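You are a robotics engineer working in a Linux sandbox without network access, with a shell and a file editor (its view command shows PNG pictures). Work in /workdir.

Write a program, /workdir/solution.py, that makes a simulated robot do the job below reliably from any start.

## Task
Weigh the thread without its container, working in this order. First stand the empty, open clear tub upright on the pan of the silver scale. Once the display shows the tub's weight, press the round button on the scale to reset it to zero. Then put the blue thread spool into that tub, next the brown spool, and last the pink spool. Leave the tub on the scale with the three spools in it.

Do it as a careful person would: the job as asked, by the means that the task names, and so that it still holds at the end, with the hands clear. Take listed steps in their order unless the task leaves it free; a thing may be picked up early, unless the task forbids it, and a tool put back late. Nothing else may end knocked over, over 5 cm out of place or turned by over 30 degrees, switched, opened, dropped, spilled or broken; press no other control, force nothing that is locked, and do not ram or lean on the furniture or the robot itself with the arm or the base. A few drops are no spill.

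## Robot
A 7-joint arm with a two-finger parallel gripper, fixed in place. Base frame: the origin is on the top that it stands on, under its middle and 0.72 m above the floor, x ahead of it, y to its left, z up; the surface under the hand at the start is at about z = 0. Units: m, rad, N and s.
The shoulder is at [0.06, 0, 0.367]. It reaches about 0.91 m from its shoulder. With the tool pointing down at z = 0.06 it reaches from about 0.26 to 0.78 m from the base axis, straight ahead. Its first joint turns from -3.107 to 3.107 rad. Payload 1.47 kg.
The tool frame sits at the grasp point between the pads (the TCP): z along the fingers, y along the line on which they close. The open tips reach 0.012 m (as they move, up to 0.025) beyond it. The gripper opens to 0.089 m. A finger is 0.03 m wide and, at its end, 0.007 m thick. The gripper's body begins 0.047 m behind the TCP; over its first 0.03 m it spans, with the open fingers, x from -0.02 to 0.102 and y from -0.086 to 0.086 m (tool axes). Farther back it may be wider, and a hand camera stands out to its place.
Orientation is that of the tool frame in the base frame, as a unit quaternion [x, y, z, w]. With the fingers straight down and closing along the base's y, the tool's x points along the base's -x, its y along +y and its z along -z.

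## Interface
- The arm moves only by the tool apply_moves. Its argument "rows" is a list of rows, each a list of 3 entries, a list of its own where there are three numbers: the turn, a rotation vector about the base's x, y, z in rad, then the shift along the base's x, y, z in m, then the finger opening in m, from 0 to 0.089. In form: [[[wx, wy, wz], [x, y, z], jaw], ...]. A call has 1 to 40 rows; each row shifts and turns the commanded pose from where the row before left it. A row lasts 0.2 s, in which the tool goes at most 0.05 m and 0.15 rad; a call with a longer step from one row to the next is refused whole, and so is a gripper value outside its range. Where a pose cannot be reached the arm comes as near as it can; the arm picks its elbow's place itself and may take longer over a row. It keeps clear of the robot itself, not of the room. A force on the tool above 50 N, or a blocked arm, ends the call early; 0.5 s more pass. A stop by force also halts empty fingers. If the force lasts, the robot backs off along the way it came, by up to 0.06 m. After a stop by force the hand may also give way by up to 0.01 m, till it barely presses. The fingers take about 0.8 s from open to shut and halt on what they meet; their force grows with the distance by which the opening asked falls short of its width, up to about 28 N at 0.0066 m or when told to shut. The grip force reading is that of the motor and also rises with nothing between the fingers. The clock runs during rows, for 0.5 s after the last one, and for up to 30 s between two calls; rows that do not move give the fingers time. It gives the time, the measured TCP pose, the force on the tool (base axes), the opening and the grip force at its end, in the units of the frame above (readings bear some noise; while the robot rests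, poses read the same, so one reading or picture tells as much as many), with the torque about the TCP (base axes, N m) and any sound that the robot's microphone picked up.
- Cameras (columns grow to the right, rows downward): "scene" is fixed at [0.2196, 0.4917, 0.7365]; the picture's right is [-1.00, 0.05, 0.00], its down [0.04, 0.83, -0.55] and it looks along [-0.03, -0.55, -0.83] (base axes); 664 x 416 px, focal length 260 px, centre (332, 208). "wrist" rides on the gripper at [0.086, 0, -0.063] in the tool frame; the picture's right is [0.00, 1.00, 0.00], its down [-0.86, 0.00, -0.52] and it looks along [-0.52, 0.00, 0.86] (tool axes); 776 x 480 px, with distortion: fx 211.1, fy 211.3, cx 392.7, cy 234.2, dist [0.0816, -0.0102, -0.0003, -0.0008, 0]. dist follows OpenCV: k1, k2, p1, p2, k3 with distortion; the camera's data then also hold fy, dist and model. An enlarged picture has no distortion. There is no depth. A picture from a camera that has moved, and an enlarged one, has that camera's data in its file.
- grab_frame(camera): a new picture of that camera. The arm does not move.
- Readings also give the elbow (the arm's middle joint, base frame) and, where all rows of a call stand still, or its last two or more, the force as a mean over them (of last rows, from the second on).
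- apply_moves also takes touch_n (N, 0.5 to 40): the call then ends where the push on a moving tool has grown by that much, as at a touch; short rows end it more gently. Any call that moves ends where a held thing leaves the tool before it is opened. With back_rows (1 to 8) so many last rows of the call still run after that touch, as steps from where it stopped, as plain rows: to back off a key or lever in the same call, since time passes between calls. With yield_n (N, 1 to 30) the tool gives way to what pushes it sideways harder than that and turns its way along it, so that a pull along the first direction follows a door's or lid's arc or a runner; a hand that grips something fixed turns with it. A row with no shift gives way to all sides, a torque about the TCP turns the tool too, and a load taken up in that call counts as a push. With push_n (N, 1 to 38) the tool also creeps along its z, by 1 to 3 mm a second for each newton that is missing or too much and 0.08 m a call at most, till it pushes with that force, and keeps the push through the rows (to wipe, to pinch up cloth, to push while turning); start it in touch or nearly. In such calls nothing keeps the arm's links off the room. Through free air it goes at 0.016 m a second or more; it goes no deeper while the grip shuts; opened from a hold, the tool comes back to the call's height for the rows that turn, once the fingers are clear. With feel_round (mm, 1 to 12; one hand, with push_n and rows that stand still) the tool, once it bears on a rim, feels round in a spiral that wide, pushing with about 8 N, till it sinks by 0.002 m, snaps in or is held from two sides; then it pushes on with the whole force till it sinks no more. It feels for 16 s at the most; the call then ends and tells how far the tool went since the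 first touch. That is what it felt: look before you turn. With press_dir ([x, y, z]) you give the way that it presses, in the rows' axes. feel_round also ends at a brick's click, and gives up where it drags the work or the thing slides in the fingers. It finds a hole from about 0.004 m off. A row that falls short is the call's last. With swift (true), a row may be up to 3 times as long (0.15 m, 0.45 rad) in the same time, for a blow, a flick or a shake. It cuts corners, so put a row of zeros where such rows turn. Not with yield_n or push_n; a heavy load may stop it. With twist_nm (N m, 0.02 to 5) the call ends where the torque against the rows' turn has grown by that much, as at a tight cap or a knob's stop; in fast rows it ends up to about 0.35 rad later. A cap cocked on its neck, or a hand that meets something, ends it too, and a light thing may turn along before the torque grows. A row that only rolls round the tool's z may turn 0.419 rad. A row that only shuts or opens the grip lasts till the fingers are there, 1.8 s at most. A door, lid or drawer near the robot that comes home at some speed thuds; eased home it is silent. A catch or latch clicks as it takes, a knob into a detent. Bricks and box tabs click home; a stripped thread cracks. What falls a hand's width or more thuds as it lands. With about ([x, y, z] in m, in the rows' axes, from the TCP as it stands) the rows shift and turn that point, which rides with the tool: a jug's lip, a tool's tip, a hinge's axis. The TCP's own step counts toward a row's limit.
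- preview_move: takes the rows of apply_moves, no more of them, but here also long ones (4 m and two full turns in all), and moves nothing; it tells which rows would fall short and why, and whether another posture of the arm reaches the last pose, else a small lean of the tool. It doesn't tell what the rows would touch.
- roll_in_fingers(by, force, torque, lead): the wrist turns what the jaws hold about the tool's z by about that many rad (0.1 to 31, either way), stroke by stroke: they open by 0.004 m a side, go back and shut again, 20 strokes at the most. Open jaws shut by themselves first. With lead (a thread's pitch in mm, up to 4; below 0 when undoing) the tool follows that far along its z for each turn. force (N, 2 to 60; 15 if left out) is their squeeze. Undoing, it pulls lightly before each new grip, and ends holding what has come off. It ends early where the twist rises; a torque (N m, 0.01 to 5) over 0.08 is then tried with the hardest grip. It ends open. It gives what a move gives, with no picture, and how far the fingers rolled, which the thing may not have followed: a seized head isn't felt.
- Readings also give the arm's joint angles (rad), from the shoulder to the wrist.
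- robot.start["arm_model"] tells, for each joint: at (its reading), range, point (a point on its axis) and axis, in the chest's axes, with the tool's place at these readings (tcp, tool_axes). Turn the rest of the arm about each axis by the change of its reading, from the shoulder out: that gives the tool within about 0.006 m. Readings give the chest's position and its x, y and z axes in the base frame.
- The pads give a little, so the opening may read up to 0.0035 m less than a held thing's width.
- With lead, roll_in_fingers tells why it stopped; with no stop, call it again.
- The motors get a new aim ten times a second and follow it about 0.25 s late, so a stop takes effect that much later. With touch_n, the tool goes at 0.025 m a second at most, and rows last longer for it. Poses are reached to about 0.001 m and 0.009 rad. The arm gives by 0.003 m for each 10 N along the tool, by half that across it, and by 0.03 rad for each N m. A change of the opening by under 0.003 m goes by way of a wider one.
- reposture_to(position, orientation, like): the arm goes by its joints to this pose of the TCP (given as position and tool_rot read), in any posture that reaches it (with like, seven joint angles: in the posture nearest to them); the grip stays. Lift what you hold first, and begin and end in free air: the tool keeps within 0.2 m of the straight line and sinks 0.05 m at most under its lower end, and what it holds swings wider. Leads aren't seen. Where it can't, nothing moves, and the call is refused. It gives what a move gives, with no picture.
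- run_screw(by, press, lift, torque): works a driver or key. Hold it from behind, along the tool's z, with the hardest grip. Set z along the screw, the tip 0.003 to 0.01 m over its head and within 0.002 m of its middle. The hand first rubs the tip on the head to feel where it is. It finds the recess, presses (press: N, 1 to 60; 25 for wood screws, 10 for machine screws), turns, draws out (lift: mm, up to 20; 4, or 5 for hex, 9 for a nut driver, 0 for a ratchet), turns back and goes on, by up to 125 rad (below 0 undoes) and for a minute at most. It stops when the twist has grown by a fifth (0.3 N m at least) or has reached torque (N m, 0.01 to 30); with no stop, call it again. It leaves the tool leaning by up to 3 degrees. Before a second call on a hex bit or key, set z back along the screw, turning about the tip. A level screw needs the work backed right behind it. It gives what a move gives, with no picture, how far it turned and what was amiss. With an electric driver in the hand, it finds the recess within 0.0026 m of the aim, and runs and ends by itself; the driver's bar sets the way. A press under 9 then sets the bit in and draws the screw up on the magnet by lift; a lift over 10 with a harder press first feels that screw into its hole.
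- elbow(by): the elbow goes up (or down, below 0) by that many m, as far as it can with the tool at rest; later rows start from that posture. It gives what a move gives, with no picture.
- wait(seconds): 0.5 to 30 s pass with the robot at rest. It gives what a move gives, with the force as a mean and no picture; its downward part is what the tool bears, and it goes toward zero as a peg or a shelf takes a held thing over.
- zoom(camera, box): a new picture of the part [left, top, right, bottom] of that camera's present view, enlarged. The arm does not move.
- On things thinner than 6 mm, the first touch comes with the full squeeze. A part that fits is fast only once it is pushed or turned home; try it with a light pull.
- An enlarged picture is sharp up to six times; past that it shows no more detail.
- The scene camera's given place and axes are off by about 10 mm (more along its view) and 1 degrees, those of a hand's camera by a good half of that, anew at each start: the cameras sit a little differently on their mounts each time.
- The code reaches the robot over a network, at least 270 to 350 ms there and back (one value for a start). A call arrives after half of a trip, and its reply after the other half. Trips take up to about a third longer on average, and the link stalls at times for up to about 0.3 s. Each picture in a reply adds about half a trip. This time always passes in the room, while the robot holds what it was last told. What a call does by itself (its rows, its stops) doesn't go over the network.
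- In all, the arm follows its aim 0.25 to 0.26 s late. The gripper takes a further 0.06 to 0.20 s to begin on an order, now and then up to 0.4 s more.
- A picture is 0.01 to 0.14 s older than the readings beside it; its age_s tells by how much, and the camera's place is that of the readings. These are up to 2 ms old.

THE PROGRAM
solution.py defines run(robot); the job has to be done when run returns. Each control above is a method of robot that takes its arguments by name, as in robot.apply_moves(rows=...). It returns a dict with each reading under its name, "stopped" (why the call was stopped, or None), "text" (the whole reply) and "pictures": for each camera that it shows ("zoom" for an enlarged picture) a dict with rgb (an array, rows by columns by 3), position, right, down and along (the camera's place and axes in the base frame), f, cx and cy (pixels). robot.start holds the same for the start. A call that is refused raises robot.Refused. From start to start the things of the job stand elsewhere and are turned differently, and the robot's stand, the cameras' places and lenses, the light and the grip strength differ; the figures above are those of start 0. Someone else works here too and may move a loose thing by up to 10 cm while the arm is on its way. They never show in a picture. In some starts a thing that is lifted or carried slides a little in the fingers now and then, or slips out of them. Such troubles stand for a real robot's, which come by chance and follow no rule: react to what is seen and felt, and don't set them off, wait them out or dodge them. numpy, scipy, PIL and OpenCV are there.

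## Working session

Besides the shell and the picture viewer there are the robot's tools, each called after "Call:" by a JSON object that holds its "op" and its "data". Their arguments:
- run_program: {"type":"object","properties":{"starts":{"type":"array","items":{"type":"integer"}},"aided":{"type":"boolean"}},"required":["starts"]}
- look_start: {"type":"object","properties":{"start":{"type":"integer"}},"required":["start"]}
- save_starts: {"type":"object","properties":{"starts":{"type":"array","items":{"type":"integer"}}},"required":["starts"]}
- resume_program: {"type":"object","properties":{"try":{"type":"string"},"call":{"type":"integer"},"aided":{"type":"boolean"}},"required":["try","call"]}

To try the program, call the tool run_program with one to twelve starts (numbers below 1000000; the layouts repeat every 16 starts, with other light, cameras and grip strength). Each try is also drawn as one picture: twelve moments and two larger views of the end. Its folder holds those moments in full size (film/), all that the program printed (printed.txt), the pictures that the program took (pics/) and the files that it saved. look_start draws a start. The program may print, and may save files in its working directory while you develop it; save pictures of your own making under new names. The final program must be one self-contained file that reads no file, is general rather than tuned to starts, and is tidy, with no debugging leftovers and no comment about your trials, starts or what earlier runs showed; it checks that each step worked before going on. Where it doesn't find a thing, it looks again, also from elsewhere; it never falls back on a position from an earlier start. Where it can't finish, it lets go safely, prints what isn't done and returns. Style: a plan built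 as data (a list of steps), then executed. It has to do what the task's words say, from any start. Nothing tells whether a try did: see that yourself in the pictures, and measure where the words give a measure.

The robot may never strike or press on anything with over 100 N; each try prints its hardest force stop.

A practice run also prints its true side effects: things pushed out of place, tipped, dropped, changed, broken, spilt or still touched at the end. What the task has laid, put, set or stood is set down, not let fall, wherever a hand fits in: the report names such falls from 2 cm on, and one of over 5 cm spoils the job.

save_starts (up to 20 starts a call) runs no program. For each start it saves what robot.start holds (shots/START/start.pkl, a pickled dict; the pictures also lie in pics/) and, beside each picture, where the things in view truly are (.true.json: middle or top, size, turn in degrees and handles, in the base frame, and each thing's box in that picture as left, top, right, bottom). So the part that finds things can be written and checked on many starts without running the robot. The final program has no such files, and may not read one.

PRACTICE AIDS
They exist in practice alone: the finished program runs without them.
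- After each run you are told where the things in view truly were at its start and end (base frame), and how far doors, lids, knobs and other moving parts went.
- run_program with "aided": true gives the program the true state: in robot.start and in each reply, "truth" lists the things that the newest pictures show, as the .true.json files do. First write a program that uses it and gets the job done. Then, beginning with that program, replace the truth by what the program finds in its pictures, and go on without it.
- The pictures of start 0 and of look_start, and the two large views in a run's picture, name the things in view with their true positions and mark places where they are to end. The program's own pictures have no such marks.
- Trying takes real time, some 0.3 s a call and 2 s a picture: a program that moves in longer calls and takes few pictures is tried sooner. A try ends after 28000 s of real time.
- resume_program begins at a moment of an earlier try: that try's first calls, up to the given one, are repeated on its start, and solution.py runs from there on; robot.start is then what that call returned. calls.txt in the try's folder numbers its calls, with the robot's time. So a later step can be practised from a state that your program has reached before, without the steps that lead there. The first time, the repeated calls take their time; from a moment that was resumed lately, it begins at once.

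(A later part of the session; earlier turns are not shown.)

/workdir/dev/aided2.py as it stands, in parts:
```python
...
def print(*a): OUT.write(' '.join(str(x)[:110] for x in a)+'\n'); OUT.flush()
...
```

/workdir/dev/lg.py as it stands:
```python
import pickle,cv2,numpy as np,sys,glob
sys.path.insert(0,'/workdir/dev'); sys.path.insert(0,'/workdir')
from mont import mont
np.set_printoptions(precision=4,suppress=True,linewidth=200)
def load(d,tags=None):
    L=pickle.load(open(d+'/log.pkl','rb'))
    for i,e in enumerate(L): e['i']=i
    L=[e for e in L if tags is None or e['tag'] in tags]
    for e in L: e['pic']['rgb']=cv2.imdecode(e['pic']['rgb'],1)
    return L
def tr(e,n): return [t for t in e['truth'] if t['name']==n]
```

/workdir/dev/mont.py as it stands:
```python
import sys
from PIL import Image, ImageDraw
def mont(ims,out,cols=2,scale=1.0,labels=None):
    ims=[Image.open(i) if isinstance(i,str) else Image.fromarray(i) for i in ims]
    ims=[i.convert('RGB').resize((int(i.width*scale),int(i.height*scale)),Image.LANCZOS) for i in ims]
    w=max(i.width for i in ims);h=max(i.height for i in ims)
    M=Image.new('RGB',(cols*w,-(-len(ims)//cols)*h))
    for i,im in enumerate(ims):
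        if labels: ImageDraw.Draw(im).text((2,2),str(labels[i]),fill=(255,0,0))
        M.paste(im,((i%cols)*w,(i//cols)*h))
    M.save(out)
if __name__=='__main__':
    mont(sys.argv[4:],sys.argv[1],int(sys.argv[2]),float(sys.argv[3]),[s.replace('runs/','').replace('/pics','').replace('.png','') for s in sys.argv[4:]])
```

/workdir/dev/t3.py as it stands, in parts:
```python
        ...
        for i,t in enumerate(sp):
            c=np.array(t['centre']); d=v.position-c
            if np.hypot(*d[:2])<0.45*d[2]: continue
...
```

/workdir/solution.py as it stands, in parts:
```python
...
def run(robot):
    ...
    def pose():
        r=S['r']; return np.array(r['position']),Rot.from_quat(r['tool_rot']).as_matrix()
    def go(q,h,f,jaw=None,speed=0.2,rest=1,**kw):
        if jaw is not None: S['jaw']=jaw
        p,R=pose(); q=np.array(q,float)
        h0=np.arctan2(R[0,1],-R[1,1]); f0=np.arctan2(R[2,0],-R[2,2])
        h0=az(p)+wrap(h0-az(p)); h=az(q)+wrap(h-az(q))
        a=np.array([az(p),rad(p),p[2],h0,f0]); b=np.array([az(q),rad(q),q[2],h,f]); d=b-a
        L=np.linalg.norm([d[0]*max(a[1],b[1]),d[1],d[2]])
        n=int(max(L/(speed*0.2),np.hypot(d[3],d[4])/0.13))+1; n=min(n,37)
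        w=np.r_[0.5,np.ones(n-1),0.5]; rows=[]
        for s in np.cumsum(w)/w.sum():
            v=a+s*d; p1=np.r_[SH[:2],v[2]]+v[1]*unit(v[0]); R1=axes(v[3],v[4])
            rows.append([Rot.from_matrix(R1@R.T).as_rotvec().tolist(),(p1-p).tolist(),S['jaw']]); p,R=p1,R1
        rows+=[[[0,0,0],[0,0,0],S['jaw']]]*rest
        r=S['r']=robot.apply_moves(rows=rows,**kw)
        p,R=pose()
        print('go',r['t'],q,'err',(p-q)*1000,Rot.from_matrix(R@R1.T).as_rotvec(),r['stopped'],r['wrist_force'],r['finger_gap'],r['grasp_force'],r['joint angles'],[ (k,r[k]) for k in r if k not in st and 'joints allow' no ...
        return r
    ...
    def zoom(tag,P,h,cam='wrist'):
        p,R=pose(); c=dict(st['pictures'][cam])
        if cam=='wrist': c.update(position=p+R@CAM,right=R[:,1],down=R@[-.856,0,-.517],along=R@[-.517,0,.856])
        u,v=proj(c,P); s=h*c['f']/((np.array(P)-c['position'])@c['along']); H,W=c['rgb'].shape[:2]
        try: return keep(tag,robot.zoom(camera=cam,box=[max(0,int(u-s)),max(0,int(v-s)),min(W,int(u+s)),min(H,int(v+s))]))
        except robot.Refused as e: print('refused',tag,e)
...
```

View /workdir/pics/a.png

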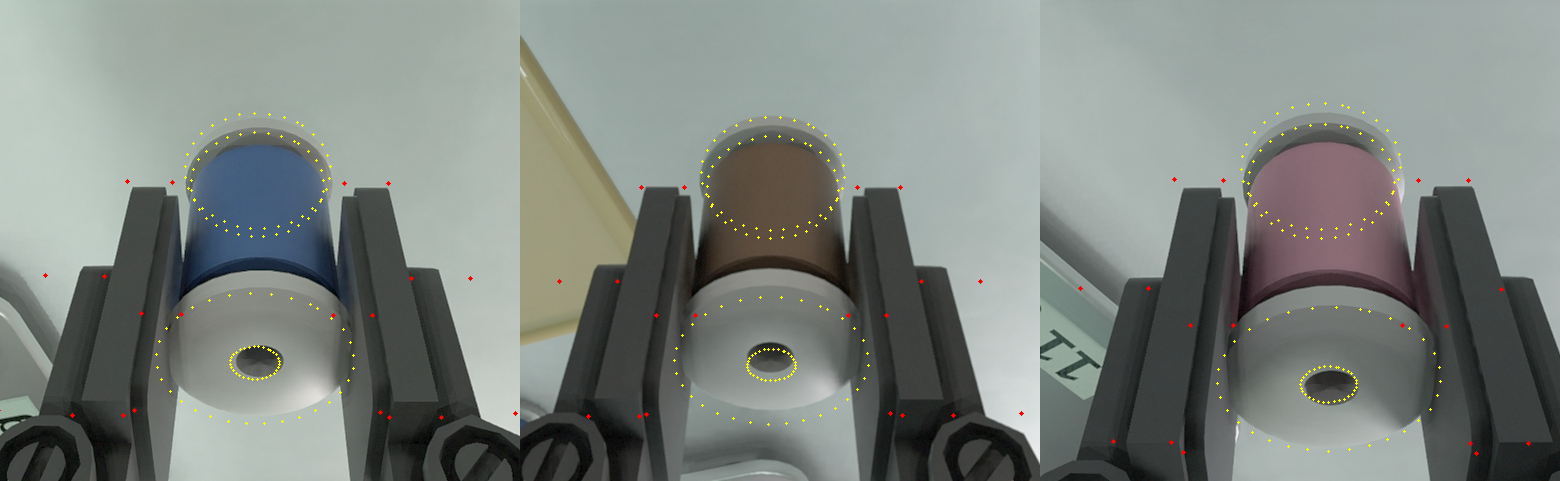

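```bash
cd /workdir; cat > dev/p1.py <<'EOF'
"""Weigh thread: tub onto the scale, tare, then the blue, brown and pink spool into the tub.

Things are found by fitting their outlines and colours to pictures from the hand camera,
which is first calibrated on the panel of the scale. Units are m, rad and N, in the base
frame; the table top is z = 0.
"""
from itertools import product
from typing import NamedTuple

import cv2
import numpy as np
from scipy import fft, ndimage
from scipy.optimize import least_squares
from scipy.spatial import ConvexHull
from scipy.spatial.transform import Rotation

# ------------------------------------------------------------------------------ geometry

UP = np.array([0.0, 0.0, 1.0])


class Pose(NamedTuple):
    """A frame, or a batch of frames: its origin, and its axes as columns."""

    position: np.ndarray
    axes: np.ndarray

    def __matmul__(self, other):
        shift = (self.axes @ other.position[..., None])[..., 0]
        return Pose(self.position + shift, self.axes @ other.axes)

    def inverse(self):
        back = np.swapaxes(self.axes, -1, -2)
        return Pose(-(back @ self.position[..., None])[..., 0], back)

    def place(self, points):
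        """Points of this frame, in the base frame."""
        return self.position[..., None, :] + points @ np.swapaxes(self.axes, -1, -2)

    def point(self, local):
        return self.position + self.axes @ local

    def local(self, points):
        return (points - self.position) @ self.axes

    def shifted(self, by):
        return Pose(self.position + by, self.axes)

    def raised_to(self, z):
        return self.shifted(max(0.0, z - self.position[2]) * UP)

    def pick(self, index):
        return Pose(self.position[index], self.axes[index])

    @property
    def yaw(self):
        return np.arctan2(self.axes[1, 0], self.axes[0, 0])

    @property
    def tilt(self):
        return np.arccos(min(1.0, abs(self.axes[2, 2])))


def batch(poses):
    return Pose(np.array([p.position for p in poses]), np.array([p.axes for p in poses]))


def unit(angle):
    return np.array([np.cos(angle), np.sin(angle), 0.0])


def wrap(angle):
    return (angle + np.pi) % (2 * np.pi) - np.pi


def turn(vector):
    return Rotation.from_rotvec(vector).as_matrix()


def at_height(point, z):
    return np.array([point[0], point[1], z])


def apart(a, b):
    return np.linalg.norm(a[..., :2] - b[..., :2], axis=-1)


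def level(position, yaw=0.0):
    return Pose(np.asarray(position, float), turn(yaw * UP))


def grid(centre, yaw, half_x, half_y, step):
    """Points of a level patch, laid out like a picture taken from above."""
    x = np.arange(-half_x, half_x + step / 2, step)[None, :, None]
    y = np.arange(half_y, -half_y - step / 2, -step)[:, None, None]
    return centre + x * unit(yaw) + y * unit(yaw + np.pi / 2)


def loop(half_x, half_y, corner, centre, count):
    """A level rounded rectangle as rows of a point and the tangent there."""
    angles = (np.arange(64) + 0.5) * np.pi / 32
    ring = np.c_[np.cos(angles), np.sin(angles)]
    ring = corner * ring + np.sign(ring) * [half_x - corner, half_y - corner]
    ring = np.c_[np.vstack([ring, ring[:1]]), np.zeros(65)]
    steps = np.diff(ring, axis=0)
    lengths = np.linalg.norm(steps, axis=1)
    along = np.r_[0, np.cumsum(lengths)]
    marks = (np.arange(count) + 0.5) * along[-1] / count
    i = np.searchsorted(along, marks) - 1
    tangents = steps[i] / lengths[i, None]
    return np.c_[ring[i] + tangents * (marks - along[i])[:, None] + centre, tangents]


# ---------------------------------------------------------------------------- the things

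# Tub frame: middle of its base, x along its length.
TUB_HEIGHT, TUB_FLOOR = 0.040, 0.0025
TUB_RIM = loop(0.0550, 0.0400, 0.015, (0, 0, 0.039), 96)
TUB_BODY = np.vstack([loop(0.0525, 0.0375, 0.013, (0, 0, 0.0315), 40),
                      loop(0.0462, 0.0312, 0.010, (0, 0, 0.001), 40),
                      loop(0.0433, 0.0283, 0.008, (0, 0, 0.0005), 16)])
TUB_OUTLINE = np.vstack([TUB_RIM, TUB_BODY])
LID_OUTLINE = loop(0.0575, 0.0425, 0.018, (0, 0, 0.0415), 96)

# Scale frame: middle of its top, x along the writing on its display.
SCALE_HALF, SCALE_HEIGHT = (0.085, 0.110), 0.018
PAN, PAN_HALF = np.array([0.0, 0.018, 0.0]), (0.073, 0.070)
DISPLAY = np.array([0.0, -0.0855, 0.0])
BUTTON, BUTTON_RADIUS = np.array([0.055, -0.0855, 0.003]), 0.009
SCALE_OUTLINE = np.vstack([loop(*SCALE_HALF, 0.018, (0, 0, 0), 160),
                           loop(0.030, 0.012, 0.001, DISPLAY, 32),
                           loop(*[BUTTON_RADIUS] * 3, at_height(BUTTON, 0), 32)])

# Spool frame: its middle, z along its axis.
SPOOL_RADIUS, SPOOL_HALF = 0.0138, 0.0215
THREAD_RADIUS, THREAD_HALF = 0.0122, 0.0178
SPOOL_FACE = np.vstack([loop(*[SPOOL_RADIUS] * 3, (0, 0, SPOOL_HALF - 0.0005), 32),
                        loop(*[0.0032] * 3, (0, 0, SPOOL_HALF), 24)])
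# Hue, least saturation and greatest brightness (relative to the surroundings) of thread.
THREADS = {"blue": (np.radians(124), 0.24, 1.6),
           "brown": (np.radians(-35), 0.17, 0.85),
           "pink": (np.radians(18), 0.20, 1.8)}

# ------------------------------------------------------------------------------ the hand

WIDE_OPEN = 0.089
FINGER_HALF_WIDTH = 0.0145


def tip_reach(gap):
    """How far the finger tips, which swing on links, stand beyond the TCP."""
    return np.sqrt(0.055 ** 2 - (gap / 2 - 0.009) ** 2) - 0.030


def hand_parts(gap, divisions=(2, 2, 2)):
    """Point clouds of the finger tips, fingers, links and body in the tool frame."""
    tip, pad = tip_reach(gap), gap / 2
    # Each part runs between two sections: half width in x, inner y, outer y, z.
    sections = [((FINGER_HALF_WIDTH, pad, pad + 0.007, tip),
                 (FINGER_HALF_WIDTH, pad, pad + 0.007, tip - 0.014)),
                ((FINGER_HALF_WIDTH, pad, pad + 0.012, tip - 0.014),
                 (FINGER_HALF_WIDTH, pad, pad + 0.014, tip - 0.038)),
                ((0.019, pad, pad + 0.028, tip - 0.038), (0.020, 0.005, 0.080, -0.050)),
                ((0.036, 0.0, 0.086, -0.047), (0.036, 0.0, 0.086, -0.077))]
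    u, v, w = np.array(list(product(*[np.linspace(0, 1, n) for n in divisions]))).T
    parts = []
    for (front, back), side in product(sections, (-1, 1)):
        half, inner, outer, z = np.outer(front, 1 - w) + np.outer(back, w)
        parts.append(np.c_[half * (2 * u - 1), side * (inner + (outer - inner) * v), z])
    return parts


# -------------------------------------------------------------------------------- seeing

def smooth(image, sigma):
    return cv2.GaussianBlur(image, (0, 0), max(float(sigma), 0.3))


def edge_field(rgb, valid, sigma):
    """Edge directions as doubled-angle vectors; faint edges count nearly as strong ones do."""
    image = smooth(np.sqrt(rgb.astype(np.float32) + 10), sigma)
    gx, gy = cv2.Sobel(image, -1, 1, 0), cv2.Sobel(image, -1, 0, 1)
    xx, yy, xy = (gx * gx).sum(-1), (gy * gy).sum(-1), (gx * gy).sum(-1)
    valid = cv2.erode(valid.astype(np.uint8), np.ones((5, 5))) > 0
    grain = float(np.median((xx + yy)[valid])) if valid.any() else 1.0
    weight = valid / (smooth(xx + yy, 1.5 * sigma) + 4 * grain + 1e-4)
    return np.dstack([(yy - xx) * weight, -2 * xy * weight])


class View:
    """One picture from the hand camera, with the hand masked out."""

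    def __init__(self, picture, tool, gap, mount):
        self.rgb = picture["rgb"]
        axes = np.array([picture[name] for name in ("right", "down", "along")]).T
        self.nominal = Pose(np.array(picture["position"]), axes)
        self.focal = np.array([picture["f"], picture.get("fy", picture["f"])])
        self.centre = np.array([picture["cx"], picture["cy"]]) - 0.5
        self.distortion = picture.get("dist", (0.0, 0.0))[:2]
        self.cache = {}
        self.remount(mount)
        hand = np.zeros(self.rgb.shape[:2], np.uint8)
        for part in hand_parts(gap):
            corners = self.project(tool.place(part)).astype(np.int32)
            cv2.fillConvexPoly(hand, cv2.convexHull(corners), 1)
        doubt = (0.001 if np.any(mount) else 0.006) / self.pixel_size(tool.position)
        self.valid = (cv2.distanceTransform(1 - hand, cv2.DIST_L2, 3) > doubt).astype(np.uint8)

    def remount(self, mount):
        """Correct the camera's pose by a shift and a turn in its own axes."""
        self.camera = self.nominal @ Pose(mount[:3], turn(mount[3:]))

    def project(self, points):
        local = self.camera.local(points)
        flat = np.clip(local[..., :2] / np.maximum(local[..., 2:], 1e-3), -4, 4)
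        if self.distortion[0]:
            r2 = np.minimum((flat ** 2).sum(-1, keepdims=True), 4.0)
            flat = flat * (1 + self.distortion[0] * r2 + self.distortion[1] * r2 ** 2)
        return self.centre + self.focal * flat

    def pixel_size(self, point):
        return max(self.camera.local(point)[2], 0.03) / self.focal[0]

    def sample(self, image, points):
        return cv2.remap(image, self.project(points).astype(np.float32), None, cv2.INTER_LINEAR)

    def from_above(self, points):
        """The picture as it would look on a level grid of points, and where it is seen."""
        step = np.linalg.norm(points[0, 1] - points[0, 0])
        blur = 0.4 * step / self.pixel_size(points.mean((0, 1)))
        rgb = smooth(self.rgb.astype(np.float32), min(blur, 3.0))
        return self.sample(rgb, points), self.sample(self.valid, points) > 0

    def edges(self, blur):
        if "edges" not in self.cache:
            self.cache["edges"] = edge_field(self.rgb, self.valid, 1.2)
        if blur not in self.cache:
            self.cache[blur] = smooth(self.cache["edges"], blur) * float(np.hypot(1, blur / 2))
        return self.cache[blur]

    def thread(self, colour):
        """How much each pixel looks like thread of this colour, from 0 to 1."""
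        if colour not in self.cache:
            hue, least, brightest = THREADS[colour]
            rgb = smooth(self.rgb.astype(np.float32), 0.7) + 8
            rgb /= np.median(rgb[self.valid > 0][::7], axis=0)
            chroma = np.log(rgb[..., 0] / rgb[..., 1]) + 1j * np.log(rgb[..., 2] / rgb[..., 1])
            in_hue = np.clip((0.46 - abs(wrap(np.angle(chroma) - hue))) / 0.16, 0, 1)
            vivid = np.clip((abs(chroma) / least - 0.75) * 2, 0, 1)
            mask = in_hue * vivid * (rgb.max(-1) < brightest) * self.valid
            self.cache[colour] = mask.astype(np.float32)
        return self.cache[colour]


def edge_support(view, outline, poses, blur):
    """For each pose, the mean agreement of the outline with edges, and the share in sight."""
    points = poses.place(outline[:, :3])
    pixels = view.project(points)
    dx, dy = np.moveaxis(view.project(poses.place(outline[:, :3] + 1e-3 * outline[:, 3:])) - pixels, -1, 0)
    pixels = pixels.astype(np.float32)
    blur = min(12, round(blur / view.pixel_size(poses.position[0])))
    field = cv2.remap(view.edges(blur), pixels, None, cv2.INTER_LINEAR)
    agreement = field[..., 0] * (dx * dx - dy * dy) + field[..., 1] * 2 * dx * dy
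    seen = cv2.remap(view.valid, pixels, None, cv2.INTER_NEAREST)
    return (agreement / (dx * dx + dy * dy + 1e-9)).mean(-1), seen.mean(-1)


def outline_score(views, outline, poses, blur):
    support, seen = np.mean([edge_support(v, outline, poses, blur) for v in views], axis=0)
    return support / np.maximum(seen, 0.6)


def refine(score, pose, shift, rotation, frame=np.eye(3), rounds=9):
    """Climb to the best pose nearby; shift and rotation give the spread along frame's axes."""
    random = np.random.default_rng(0)
    spread = np.r_[shift, rotation]
    count = 32 * np.count_nonzero(spread)
    mean, best, shape = np.zeros(6), np.zeros(6), np.diag(spread)
    for _ in range(rounds):
        steps = np.vstack([best, mean + random.standard_normal((count, len(shape))) @ shape])
        poses = Pose(pose.position + steps[:, :3] @ frame.T, turn(steps[:, 3:] @ frame.T) @ pose.axes)
        scores = score(poses)
        order = np.argsort(-scores)[:count // 7]
        shape = (steps[order] - mean) / np.sqrt(len(order))
        mean, best = steps[order].mean(0), steps[order[0]]
    return poses.pick(order[0]), scores[order[0]]


def peaks(scores, radius, count):
    """Indices of the highest local maxima of a map."""
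    found = np.argwhere((scores == ndimage.maximum_filter(scores, 2 * radius + 1)) & (scores > 0))
    return sorted(map(tuple, found), key=lambda index: -scores[index])[:count]


def search_outline(views, outline, centre, half, step, yaws, count):
    """The level poses in a square round centre at which the outline matches best."""
    points = grid(centre, 0.0, half, half, step)
    size = len(points)
    padded = (fft.next_fast_len(size + int(0.14 / step)),) * 2
    layers, seen = [], 0.0
    for z in np.unique(outline[:, 2]):
        ring, field = outline[outline[:, 2] == z], 0.0
        for view in views:
            rgb, valid = view.from_above(points + z * UP)
            field = field + smooth(edge_field(rgb, valid, 0.7), 0.7)
            seen = seen + valid * len(ring) / len(outline)
        layers.append((ring, fft.fft2(field[..., 0] + 1j * field[..., 1], padded)))
    scores = []
    for yaw in yaws:
        spectrum = 0.0
        for ring, field in layers:
            spots = (ring[:, 0] - 1j * ring[:, 1]) * np.exp(-1j * yaw) / step
            tangents = (ring[:, 3] - 1j * ring[:, 4]) * np.exp(-1j * yaw)
            template = np.zeros(padded, np.complex64)
            np.add.at(template, tuple(np.rint([spots.imag, spots.real]).astype(int)), tangents ** 2)
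            spectrum = spectrum + field * np.conj(fft.fft2(template))
        scores.append(fft.ifft2(spectrum).real[:size, :size])
    seen = ndimage.uniform_filter(seen, int(0.1 / step))
    best, which = np.max(scores, 0) / (seen + 0.5), np.argmax(scores, 0)
    return [level(points[i], yaws[which[i]]) for i in peaks(best, int(0.03 / step), count)]


def fit_level(views, outline, pose):
    """Settle a level pose onto the edges in the views."""
    for blur, spread in ((0.0015, 0.003), (0.0004, 0.001)):
        pose, score = refine(lambda poses: outline_score(views, outline, poses, blur),
                             pose, (spread, spread, 0), (0, 0, 15 * spread), rounds=6)
    return pose, score


def fit_leaning(views, outline, pose):
    """Settle a pose onto the edges when the thing may rest askew on something."""
    fits = []
    for lean in [np.zeros(3)] + [0.25 * unit(pose.yaw + k * np.pi / 2) for k in range(4)]:
        rim = Pose(pose.position + (TUB_HEIGHT + 0.005) * UP, turn(lean) @ pose.axes)
        lowered = outline - np.r_[TUB_HEIGHT * UP, 0, 0, 0]
        for blur, spread in ((0.003, 0.006), (0.0012, 0.002), (0.0004, 0.0008)):
            rim, score = refine(lambda poses: outline_score(views, lowered, poses, blur),
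                                rim, [spread] * 3, [20 * spread] * 3, rounds=7)
        fits.append((rim.shifted(-TUB_HEIGHT * rim.axes[:, 2]), score))
    return max(fits, key=lambda fit: fit[1])


def search_thread(views, colour, centre, half, count):
    """Places in a square round centre with a spool-sized patch of this thread's colour."""
    step = 0.002
    points = grid(centre, 0.0, half, half, step)
    votes = 0.0
    for view in views:
        mask = view.sample(view.thread(colour), points)
        patch = smooth(mask, 0.008 / step) - 2 * smooth(mask, 0.03 / step)
        votes = votes + np.sqrt(np.maximum(patch - 0.03, 0))
    return [points[i] for i in peaks(smooth(votes, 2), int(0.025 / step), count)]


def spool_scorer(views, colour, centre):
    """A function that rates spool poses near centre by thread colour and by end face."""
    patches = []
    for view in views:
        sight = centre - view.camera.position
        across = np.linalg.svd(sight[None])[2][1:]
        marks = np.linspace(-0.036, 0.036, 37)
        points = centre + marks[:, None, None] * across[0] + marks[None, :, None] * across[1]
        seen = view.sample(view.valid, points) > 0
        rays = points[seen] - view.camera.position
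        rays /= np.linalg.norm(rays, axis=1, keepdims=True)
        patches.append((view, rays.T, view.sample(view.thread(colour), points)[seen]))

    def rate(poses, blur):
        shared, either, faces = 0.0, 20.0, []
        for view, rays, mask in patches:
            eye = view.camera.position - poses.position
            facing = np.sign((eye * poses.axes[..., 2]).sum(-1))[:, None, None]
            axes = poses.axes * facing
            cover = thread_cover(eye, axes[..., 2], rays)
            shared = shared + cover @ mask
            either = either + cover @ (1 - mask) + mask.sum()
            faces.append(outline_score([view], SPOOL_FACE, Pose(poses.position, axes), blur))
        return shared / either, np.mean(faces, axis=0)

    return rate


def thread_cover(eye, axis, rays):
    """For each spool and ray, how fully the ray meets thread that the near flange leaves free."""
    eye, axis, rays = (a.astype(np.float32) for a in (eye, axis, rays))
    height = (eye * axis).sum(-1, keepdims=True)
    eye = eye - height * axis
    climb = axis @ rays
    slope = np.sqrt(np.maximum(1 - climb ** 2, 1e-6))
    nearest = -(eye @ rays) / slope ** 2
    miss2 = np.maximum((eye ** 2).sum(-1, keepdims=True) - (nearest * slope) ** 2, 0)
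    entry = nearest - np.sqrt(np.maximum(THREAD_RADIUS ** 2 - miss2, 0)) / slope
    flange = nearest - np.sqrt(np.maximum(SPOOL_RADIUS ** 2 - miss2, 0)) / slope
    margin = np.minimum(height + entry * climb + THREAD_HALF, THREAD_HALF - height - flange * climb)
    margin = np.minimum(margin * slope, THREAD_RADIUS - np.sqrt(miss2))
    return np.clip(0.5 + margin / 0.002, 0, 1)


def fit_spool(views, colour, pose, shift, rotation, frame=np.eye(3)):
    """Settle a spool's pose; also gives how well its thread and its end face match."""
    rate = spool_scorer(views, colour, pose.position)
    for blur, weight, share in ((0.0015, 0.5, 1.0), (0.0005, 1.0, 0.25)):
        pose, _ = refine(lambda poses: np.dot((1, weight), rate(poses, blur)), pose,
                         np.multiply(shift, share), np.multiply(rotation, share), frame, rounds=7)
    thread, face = rate(batch([pose]), 0.0005)
    return pose, thread[0], face[0]


def find_button(view, scale):
    """The middle of the letter on the round button near its expected place, and the match."""
    step = 0.0003
    x, y, _ = np.moveaxis(grid(np.zeros(3), 0.0, 0.0105, 0.0105, step), -1, 0)
    letter = (abs(x) < 0.001) & (abs(y) < 0.0047) | (abs(x) < 0.004) & (abs(y - 0.0038) < 0.0009)
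    pattern = smooth((letter + 0.5 * (np.hypot(x, y) > BUTTON_RADIUS)).astype(np.float32), 1.2)
    points = grid(scale.point(BUTTON), scale.yaw, 0.04, 0.04, step)
    grey = view.from_above(points)[0].mean(-1)
    matches = cv2.matchTemplate(np.log(grey + 10), pattern, cv2.TM_CCOEFF_NORMED)
    seen = cv2.matchTemplate(view.sample(view.valid, points), np.ones(x.shape, np.uint8), cv2.TM_CCORR)
    _, match, _, (column, row) = cv2.minMaxLoc(matches * (seen > 0.9 * x.size))
    window = np.s_[row:row + len(x), column:column + len(x)]
    face = np.hypot(x, y) < 0.8 * BUTTON_RADIUS
    bright = cv2.morphologyEx(grey, cv2.MORPH_TOPHAT, np.ones((13, 13)))[window] + 1e-3
    weights = face * np.clip(bright / np.percentile(bright[face], 92) - 0.3, 0, 0.4)
    return np.average(points[window].reshape(-1, 3), 0, weights.ravel()), match


def find_characters(view, button, yaw):
    """Masks of the characters on the display, from left to right, and their grid."""
    points = grid(button + turn(yaw * UP) @ (DISPLAY - BUTTON), yaw, 0.027, 0.0102, 0.0003)
    grey = smooth(view.from_above(points)[0][..., 1], 0.8)
    shade = grey / cv2.morphologyEx(grey + 1, cv2.MORPH_CLOSE, np.ones((17, 17)))
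    labels, count = ndimage.label(shade < min(0.85, (1 + np.percentile(shade, 3)) / 2))
    masks = [labels == i for i in range(1, count + 1) if 200 < np.sum(labels == i) < 4000]
    return sorted(masks, key=lambda mask: np.nonzero(mask)[1].mean()), points


def shows_zero(characters):
    """True for one narrow digit with a tall hole, followed by the unit."""
    if len(characters) != 2:
        return False
    digit = characters[0]
    hole = ndimage.binary_fill_holes(digit) & ~digit
    height, width = digit.any(1).sum(), digit.any(0).sum()
    return width < height and ndimage.label(hole.any(1))[1] == 1 and hole.any(1).sum() > 0.5 * height


def solve_mount(views, landmarks):
    """The camera correction under which all views agree on the landmarks, and the misfit."""
    pixels = [view.project(points) for view, points in zip(views, landmarks)]
    first = np.mean(landmarks, axis=0)

    def misses(values):
        points = first + np.c_[values[6:].reshape(-1, 2), np.zeros(len(first))]
        rows = [values[:3] / 0.005, values[3:6] / 0.01]
        for view, seen in zip(views, pixels):
            view.remount(values[:6])
            rows.append(((view.project(points) - seen) / view.focal / 0.001).ravel())
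        return np.concatenate(rows)

    result = least_squares(misses, np.zeros(6 + 2 * len(first)), x_scale=0.01)
    return result.x[:6], np.sqrt(np.mean(misses(result.x)[6:] ** 2))
EOF
cat > dev/t4.py <<'EOF'
import sys,time; sys.path.insert(0,'dev')
from lg import *; from p1 import *
M=pickle.load(open('dev/mounts.pkl','rb'))
def V(e,m): return View(e['pic'],Pose(*e['pose']),e['gap'],m)
def tp(t,z=None): return level([*t['centre'][:2],t['foot_top_z'][0] if z is None else z],np.radians(t['yaw'])+np.pi/2)
for s in range(12):
    L=load(f'runs/004_start{s}'); S=[e for e in L if e['tag']=='survey']; t0=time.time()
    c=search_outline([V(e,np.zeros(6)) for e in S],SCALE_OUTLINE,np.array([0.45,0,0.018]),0.65,0.004,np.radians(np.arange(0,360,4)),3)
    b=np.array(tr(L[6],'scale tare button')[0]['centre'])
    o=f"{s} scale {[int(1000*apart(p.point(BUTTON),b)) for p in c]}"; t1=time.time()
    W=[V(e,M[s]) for e in S]
    c=search_outline(W,TUB_OUTLINE,np.array([0.45,0,0.0]),0.62,0.002,np.radians(np.arange(0,180,6)),5)
    t=tp(tr(L[0],'sorting tub')[0]); cl=tp(tr(L[10],'shirt button tub lid')[0],0); t2=time.time()
    o+=' tub '+' '.join(f"{'T' if apart(p.position,t.position)<0.01 else 'C' if apart(p.position,cl.position)<0.01 else '-'}{fit_level(W,TUB_OUTLINE,p)[1]:.2f}" for p in c)
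    for col,sp in zip(THREADS,tr(L[0],'thread spool')):
        c=search_thread(W,col,np.array([0.45,0,0.02]),0.65,3); o+=' | '
        for p in c:
            q,a,b=fit_spool(W,col,level(at_height(p,0.0215)),(0.005,0.005,0),(0,0,0)); o+=f" {int(1000*apart(q.position,np.array(sp['centre'])))}:{a:.2f},{b:.2f}"
    print(o,f'{t1-t0:.1f} {t2-t1:.1f} {time.time()-t2:.1f}')
EOF
python3 dev/t4.py
cat > dev/t5.py <<'EOF'
import sys,time; sys.path.insert(0,'dev')
from lg import *; from p1 import *
M=pickle.load(open('dev/mounts.pkl','rb'))
def V(e,m): return View(e['pic'],Pose(*e['pose']),e['gap'],m)
def tp(t,z=None): return level([*t['centre'][:2],t['foot_top_z'][0] if z is None else z],np.radians(t['yaw'])+np.pi/2)
for s in range(12):
    o=str(s)
    for e in load(f'runs/004_start{s}',['closed','tub','tubhoverz','tubon','over','after']):
        t=tp(tr(e,'shirt button tub lid')[0],0) if e['tag']=='closed' else tp(tr(e,'sorting tub')[0]); W=[V(e,M[s])]
        c=search_outline(W,TUB_OUTLINE,t.position,0.12,0.0015,np.radians(np.arange(0,180,6)),1)
        p,sc=fit_level(W,TUB_OUTLINE,c[0]); lid=fit_level(W,np.vstack([LID_OUTLINE,TUB_BODY]),p)[1]
        o+=f" | {e['tag'][:5]} {1000*apart(p.position,t.position):.1f} {sc:.2f} {lid-sc:+.2f}"
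    print(o)
EOF
python3 dev/t5.py
```

```text
0 scale [2, 1042, 871] tub T0.85 C0.55 -0.23 -0.36 -0.32 |  1:0.68,1.08 249:0.19,0.11 370:0.22,0.07 |  1:0.55,0.75 621:0.07,-0.01 |  2:0.07,0.42 0.4 1.5 1.3
1 scale [3, 795, 240] tub T1.02 C0.96 -0.39 -0.20 -0.40 |  1:0.61,0.75 365:0.29,0.07 356:0.29,0.09 |  1:0.61,0.81 797:0.16,0.00 |  1:0.62,0.50 0.3 1.6 1.3
2 scale [275, 2, 219] tub C0.72 -0.53 T0.33 -0.29 -0.39 |  4:0.59,0.67 239:0.21,0.08 228:0.25,0.11 |  3:0.49,0.67 545:0.04,0.09 571:0.01,0.09 |  4:0.50,0.37 0.3 1.5 1.3
3 scale [210, 9, 866] tub T0.93 C0.80 -0.55 -0.29 -0.42 |  0:0.61,0.77 366:0.21,0.06 318:0.24,0.12 |  1:0.51,0.85 |  0:0.20,0.36 0.3 1.5 1.2
4 scale [9, 225, 236] tub T0.98 C0.95 -0.55 -0.33 -0.41 |  1:0.64,0.96 351:0.21,0.06 295:0.25,0.11 |  1:0.56,0.89 382:0.01,0.22 251:0.03,0.12 |  0:0.61,0.62 0.3 1.6 1.4
5 scale [216, 4, 229] tub T0.80 C0.88 -0.49 -0.29 -0.44 |  1:0.64,1.09 252:0.21,0.07 205:0.25,0.10 |  0:0.51,0.92 |  0:0.63,0.85 0.3 1.4 1.2
6 scale [224, 11, 291] tub C0.97 T0.95 -0.51 -0.38 -0.37 |  8:0.58,0.44 330:0.20,0.08 284:0.26,0.06 |  8:0.55,0.45 |  7:0.56,0.44 0.3 1.6 1.4
7 scale [1038, 5, 130] tub T0.95 C0.87 -0.40 -0.36 -0.24 |  3:0.70,0.78 776:0.26,0.09 727:0.21,0.12 |  2:0.56,0.57 447:0.05,0.16 341:0.04,0.13 |  2:0.64,0.92 580:0.12,0.14 607:0.05,0.19 0.3 1.5 1.4
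8 scale [14, 171, 295] tub C0.59 T1.07 -0.37 -0.31 -0.24 |  2:0.69,0.72 295:0.27,0.10 285:0.28,0.08 |  2:0.52,0.76 784:0.20,0.09 533:0.02,0.10 |  2:0.52,0.58 0.3 1.6 1.4
9 scale [7, 232, 274] tub T0.96 C0.82 -0.32 -0.45 -0.42 |  0:0.65,0.98 263:0.25,0.08 244:0.28,0.06 |  1:0.50,0.77 768:0.01,0.23 |  0:0.58,0.88 0.3 1.6 1.4
10 scale [10, 298, 219] tub T0.95 C0.97 -0.49 -0.56 -0.36 |  1:0.50,0.86 343:0.21,0.06 302:0.29,0.05 |  1:0.57,1.15 |  0:0.32,0.43 0.3 1.5 1.3
11 scale [219, 4, 239] tub C0.90 T0.63 -0.52 -0.36 -0.42 |  1:0.56,0.77 302:0.21,0.06 263:0.23,0.11 |  1:0.53,0.74 |  1:0.63,0.94 0.3 1.6 1.4
0 | close 0.5 1.00 +0.19 | tub 0.7 1.05 -0.39 | tubho 0.8 1.08 -0.44 | tubon 2.1 0.92 -0.32 | over 2.8 0.82 -0.23 | after 2.1 0.92 -0.32
1 | close 1.2 0.97 +0.07 | tub 0.7 1.06 -0.42 | tubho 0.8 1.06 -0.41 | tubon 84.4 0.24 -0.01 | over 0.9 0.88 -0.34 | after 1.1 1.07 -0.44
2 | close 4.5 0.97 -0.02 | tub 1.1 1.07 -0.40 | tubho 1.5 1.15 -0.53 | tubon 2.3 1.15 -0.52 | over 1.6 0.97 -0.30 | after 1.6 1.15 -0.50
3 | close 2.8 0.94 +0.04 | tub 0.1 1.15 -0.45 | tubho 0.4 1.09 -0.48 | tubon 0.9 1.05 -0.34 | over 0.9 0.85 -0.22 | after 0.5 1.02 -0.31
4 | close 2.8 0.86 +0.16 | tub 1.1 1.03 -0.46 | tubho 1.5 0.99 -0.38 | tubon 1.9 1.08 -0.46 | over 2.5 0.91 -0.35 | after 2.0 1.05 -0.45
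5 | close 3.3 0.86 +0.24 | tub 1.3 1.00 -0.42 | tubho 0.5 1.00 -0.38 | tubon 1.3 1.05 -0.41 | over 1.4 0.95 -0.24 | after 1.1 1.05 -0.33
6 | close 6.1 0.81 +0.22 | tub 1.3 0.98 -0.40 | tubho 1.8 1.03 -0.40 | tubon 2.6 0.98 -0.27 | over 2.3 0.90 -0.32 | after 0.9 0.98 -0.26
7 | close 1.6 0.95 +0.06 | tub 1.8 1.12 -0.36 | tubho 0.6 0.99 -0.28 | tubon 1.8 0.97 -0.29 | over 1.8 0.88 -0.26 | after 1.0 0.95 -0.32
8 | close 2.0 0.98 +0.14 | tub 1.8 1.19 -0.49 | tubho 1.5 1.11 -0.48 | tubon 3.1 0.89 -0.32 | over 3.4 0.71 -0.19 | after 1.1 0.84 -0.26
9 | close 1.0 0.93 +0.20 | tub 0.6 0.99 -0.39 | tubho 1.2 0.99 -0.33 | tubon 0.3 1.11 -0.37 | over 0.0 0.94 -0.21 | after 0.4 1.08 -0.35
10 | close 2.6 0.95 +0.09 | tub 1.3 0.99 -0.38 | tubho 1.0 0.96 -0.37 | tubon 2.4 1.04 -0.34 | over 1.0 0.99 -0.39 | after 2.3 1.02 -0.32
11 | close 2.3 0.87 +0.22 | tub 1.3 1.02 -0.39 | tubho 0.4 0.97 -0.39 | tubon 2.0 1.03 -0.25 | over 1.0 0.98 -0.20 | after 2.4 1.06 -0.30
```

```bash
cd /workdir; cat > dev/p2.py <<'EOF'


# -------------------------------------------------------------------------------- moving

TRAVEL_HEIGHT = 0.125
FAST, CARRY, SLOW, CREEP = 0.20, 0.12, 0.015, 0.007
POINTING_DOWN = np.diag([1.0, -1.0, -1.0])


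class Setback(Exception):
    """A step went wrong in a way that a fresh attempt may mend."""


def tool_axes(heading, pitch, roll=0.0):
    """The camera side of the hand faces heading; pitch swings the fingers out that way."""
    return Rotation.from_euler("ZYX", [heading, -pitch, roll]).as_matrix() @ POINTING_DOWN


def tool_angles(axes):
    heading, pitch, roll = Rotation.from_matrix(axes @ POINTING_DOWN).as_euler("ZYX")
    return heading, -pitch, roll


class Arm:
    """Moves to poses, grips, and takes pictures with the hand camera."""

    def __init__(self, robot):
        self.robot = robot
        self.reading = robot.start
        self.jaw = WIDE_OPEN
        self.loaded = False
        self.mount = np.zeros(6)
        model = robot.start["arm_model"]
        shoulder, elbow, wrist = np.array(model["point"])[[1, 3, 5]]
        hand = model["tcp"] - wrist
        self.shoulder = shoulder + robot.start["chest position"]
        self.span = np.linalg.norm(elbow - shoulder) + np.linalg.norm(wrist - elbow)
        self.hand_length = abs(hand @ model["axis"][6])
        self.hand_offset = np.sqrt(hand @ hand - self.hand_length ** 2)
        self.first_tool = self.tool
        self.first_view = self.view(robot.start["pictures"]["wrist"])

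    @property
    def tool(self):
        axes = Rotation.from_quat(self.reading["tool_rot"]).as_matrix()
        return Pose(np.array(self.reading["position"]), axes)

    @property
    def gap(self):
        return float(np.clip(self.reading["finger_gap"], 0, WIDE_OPEN))

    def bearing(self, point):
        return np.arctan2(point[1] - self.shoulder[1], point[0] - self.shoulder[0])

    def radius(self, point):
        return apart(point, self.shoulder)

    def polar(self, bearing, radius, z):
        return at_height(self.shoulder + radius * unit(bearing), z)

    def slack(self, tool):
        """How far from fully stretched the arm is at this pose."""
        finger = tool.axes[..., 2]
        wrist = tool.position - self.hand_length * finger - self.shoulder
        across = np.linalg.norm(np.cross(wrist, finger), axis=-1) - self.hand_offset
        return self.span - np.hypot((wrist * finger).sum(-1), across)

    def least_pitch(self, position):
        pitches = np.radians(np.arange(0, 43))
        reached = (p for p in pitches if self.slack(self.outward(position, p)) > 0.007)
        return next(reached, pitches[-1])

    def outward(self, position, pitch=0.0, twist=0.0):
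        return Pose(position, tool_axes(self.bearing(position) + twist, pitch))

    def rows(self, goals, speed):
        """Rows that swing round the shoulder through the goals, easing in and out."""
        def coordinates(pose):
            heading, pitch, roll = tool_angles(pose.axes)
            bearing = self.bearing(pose.position)
            return np.array([bearing, self.radius(pose.position), pose.position[2],
                             wrap(heading - bearing), pitch, roll])

        rows, last = [], self.tool
        for goal in goals:
            start = coordinates(last)
            change = coordinates(goal) - start
            length = np.linalg.norm(change[:3] * [start[1] + max(change[1], 0), 1, 1])
            angle = np.linalg.norm(change[3:] + [change[0], 0, 0])
            if length < 0.0003 and angle < 0.003:
                continue
            pace = np.r_[0.5, np.ones(int(max(length / (0.2 * speed), angle / 0.12))), 0.5]
            for share in np.cumsum(pace) / pace.sum():
                bearing, radius, z, twist, pitch, roll = start + share * change
                pose = Pose(self.polar(bearing, radius, z), tool_axes(bearing + twist, pitch, roll))
                rotation = Rotation.from_matrix(pose.axes @ last.axes.T).as_rotvec()
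                rows.append([rotation.tolist(), (pose.position - last.position).tolist(), self.jaw])
                last = pose
        return rows + [self.still_row()]

    def still_row(self):
        return [[0.0, 0.0, 0.0], [0.0, 0.0, 0.0], self.jaw]

    def reaches(self, *goals):
        """Whether the arm can pass through these poses from its present posture."""
        rows = self.rows(goals, FAST)
        merged = []
        for part in np.array_split(np.arange(len(rows)), min(len(rows), 40)):
            rotation = Rotation.identity()
            for i in part:
                rotation = Rotation.from_rotvec(rows[i][0]) * rotation
            shift = np.sum([rows[i][1] for i in part], axis=0)
            merged.append([rotation.as_rotvec().tolist(), shift.tolist(), self.jaw])
        return "fall short" not in self.robot.preview_move(rows=merged)["text"]

    def move(self, *goals, speed=FAST, touch=None):
        """Go through the goals. With touch (N), stop at a contact and tell whether there was one."""
        rows = self.rows(goals, speed)
        options = {"touch_n": touch} if touch else {}
        for first in range(0, len(rows), 40):
            self.reading = self.robot.apply_moves(rows=rows[first:first + 40], **options)
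            stopped = self.reading["stopped"]
            if self.loaded and not self.holds():
                raise Setback("it slipped out of the fingers")
            if stopped and touch:
                return True
            if stopped:
                raise Setback(stopped)
            if "out of reach" in self.reading["text"]:
                break
        if np.linalg.norm(self.tool.position - goals[-1].position) > 0.006:
            raise Setback("the arm fell short of its aim")
        return False

    def travel(self, goal, speed=FAST, height=TRAVEL_HEIGHT):
        """Go up, across and down."""
        self.move(self.tool.raised_to(height), goal.raised_to(height), goal, speed=speed)

    def grip(self, jaw):
        self.jaw = float(min(jaw, WIDE_OPEN))
        self.reading = self.robot.apply_moves(rows=[self.still_row()] * 2)

    def release(self, jaw):
        self.loaded = False
        if jaw != self.jaw:
            self.grip(jaw)

    def holds(self):
        return self.gap > self.jaw + 0.0008 and self.reading["grasp_force"] > 1.2

    def wait(self, seconds):
        self.reading = self.robot.wait(seconds=seconds)

    def twisted(self):
        """Whether the joints have wound into a posture that costs reach."""
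        base, _, upper, _, fore, wrist, roll = self.reading["joint angles"]
        return max(abs(base), abs(upper)) > 2.75 or abs(fore) > 1.5 or wrist < -0.1 or abs(roll) > 2

    def untwist(self):
        """Take up the plain posture, elbow up, high over the table in front of the robot."""
        self.move(self.tool.raised_to(0.25))
        home = self.polar(np.clip(self.bearing(self.tool.position), -0.3, 0.3), 0.48, 0.34)
        nearer = Pose(home, self.tool.axes)
        if self.reaches(nearer):
            self.move(nearer)
        orientation = Rotation.from_matrix(self.outward(home).axes).as_quat()
        self.reading = self.robot.reposture_to(
            position=home.tolist(), orientation=orientation.tolist(),
            like=[float(self.bearing(home)), 0.0, 0.0, 2.0, 0.0, 1.1, 0.0])

    def view(self, picture):
        return View(picture, self.tool, self.gap, self.mount)

    def look_wide(self):
        return self.view(self.robot.grab_frame(camera="wrist")["pictures"]["wrist"])

    def look_at(self, point, half):
        """An enlarged picture of what lies within half of the point."""
        lens = self.first_view
        same_in_hand = self.first_tool.point(self.tool.local(point))
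        size = np.array(lens.rgb.shape[1::-1])
        reach = np.minimum(max(half / lens.pixel_size(same_in_hand), 40), size / 2)
        middle = np.clip(lens.project(same_in_hand), reach, size - reach)
        box = [int(edge) for edge in (*(middle - reach), *(middle + reach))]
        return self.view(self.robot.zoom(camera="wrist", box=box)["pictures"]["zoom"])


# ------------------------------------------------------------------------ keeping clear

def box_distance(points, half_x, half_y, corner):
    """Signed level distance from a rounded rectangle."""
    x, y = abs(points[..., 0]) - half_x + corner, abs(points[..., 1]) - half_y + corner
    return np.hypot(np.maximum(x, 0), np.maximum(y, 0)) + np.minimum(np.maximum(x, y), 0) - corner


def scale_distance(points):
    return np.maximum(box_distance(points, *SCALE_HALF, 0.018), points[..., 2])


def button_distance(points):
    return np.maximum(apart(points, BUTTON) - BUTTON_RADIUS, points[..., 2] - BUTTON[2]) - 0.003


def closed_tub_distance(points):
    return np.maximum(box_distance(points, 0.060, 0.045, 0.018), points[..., 2] - 0.044)


def open_tub_distance(points):
    flare = np.interp(points[..., 2], (0.0, 0.032, TUB_HEIGHT), (0.0, 0.0055, 0.008))
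    wall = abs(box_distance(points, 0.046 + flare, 0.031 + flare, 0.012)) - 0.001
    return np.maximum(wall, points[..., 2] - TUB_HEIGHT)


def spool_distance(points):
    return np.maximum(np.hypot(points[..., 0], points[..., 1]) - SPOOL_RADIUS,
                      abs(points[..., 2]) - SPOOL_HALF)


def hand_spheres(tools, gaps):
    """Centres and radii of spheres that cover the hand at these openings, and the wrist."""
    groups = []
    for gap in gaps:
        groups += [(part, 0.0) for part in hand_parts(gap, (7, 2, 4))[:4]]
    groups += [(part, 0.004) for part in hand_parts(max(gaps), (3, 5, 2))[4:]]
    groups.append((np.array(list(product((0.06, 0.08, 0.1), (-0.025, 0, 0.025), [-0.055]))), 0.014))
    groups.append((np.array(list(product([-0.03], (-0.02, 0.02), (-0.11, -0.15, -0.19)))), 0.04))
    centres = tools.place(np.vstack([points for points, _ in groups]))
    finger = tools.axes[..., 2]
    below = finger * finger[:, 2:] - UP
    below /= np.maximum(np.linalg.norm(below, axis=1, keepdims=True), 1e-6)
    wrist = tools.position - 0.247 * finger + 0.076 * below
    radii = np.concatenate([np.full(len(points), radius) for points, radius in groups])
    return np.concatenate([centres, wrist[:, None]], axis=1), np.r_[radii, 0.07]


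def room(centres, radii, obstacles):
    """For each set of spheres, the least distance to the table or to an obstacle."""
    distances = [distance(pose.local(centres)) for distance, pose in obstacles]
    return (np.min([centres[..., 2]] + distances, axis=0) - radii).min(-1)


def resting_height(spool):
    """Height of a spool's middle over what it rests on."""
    return SPOOL_HALF * np.cos(spool.tilt) + SPOOL_RADIUS * np.sin(spool.tilt)


# ------------------------------------------------------------------------------- the job

# Places to look over the table from: bearing, radius, height and pitch of the tool.
SURVEYS = (
    ((0.6, 0.50, 0.32, 0.45), (0.1, 0.58, 0.32, 0.55), (-0.45, 0.48, 0.32, 0.35),
     (-0.8, 0.36, 0.32, 0.15), (-0.05, 0.37, 0.32, 0.15)),
    ((-1.2, 0.40, 0.28, 0.15), (-0.7, 0.58, 0.28, 0.40), (-0.15, 0.68, 0.28, 0.55),
     (0.35, 0.70, 0.28, 0.55), (0.7, 0.60, 0.32, 0.30), (0.25, 0.42, 0.28, 0.15)),
)
# Views of the button for calibration: twist of the hand, the tool's offset along and
# across its heading, and its height.
CALIBRATION_VIEWS = ((-1.2, -0.01, 0.07, 0.12), (0.0, -0.03, 0.0, 0.30),
                     (0.0, 0.0, -0.09, 0.12), (1.2, -0.05, -0.06, 0.12))
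TUB_SQUEEZE, SPOOL_SQUEEZE = 0.0725, 0.019  # the tub's thin walls bear only a light grip
SPOOL_GAP, SPOOL_RELEASE = 2 * SPOOL_RADIUS, 0.036
PITCH_LIMITS = np.radians([-30, 52])
PITCH_IN_TUB = np.radians(21)
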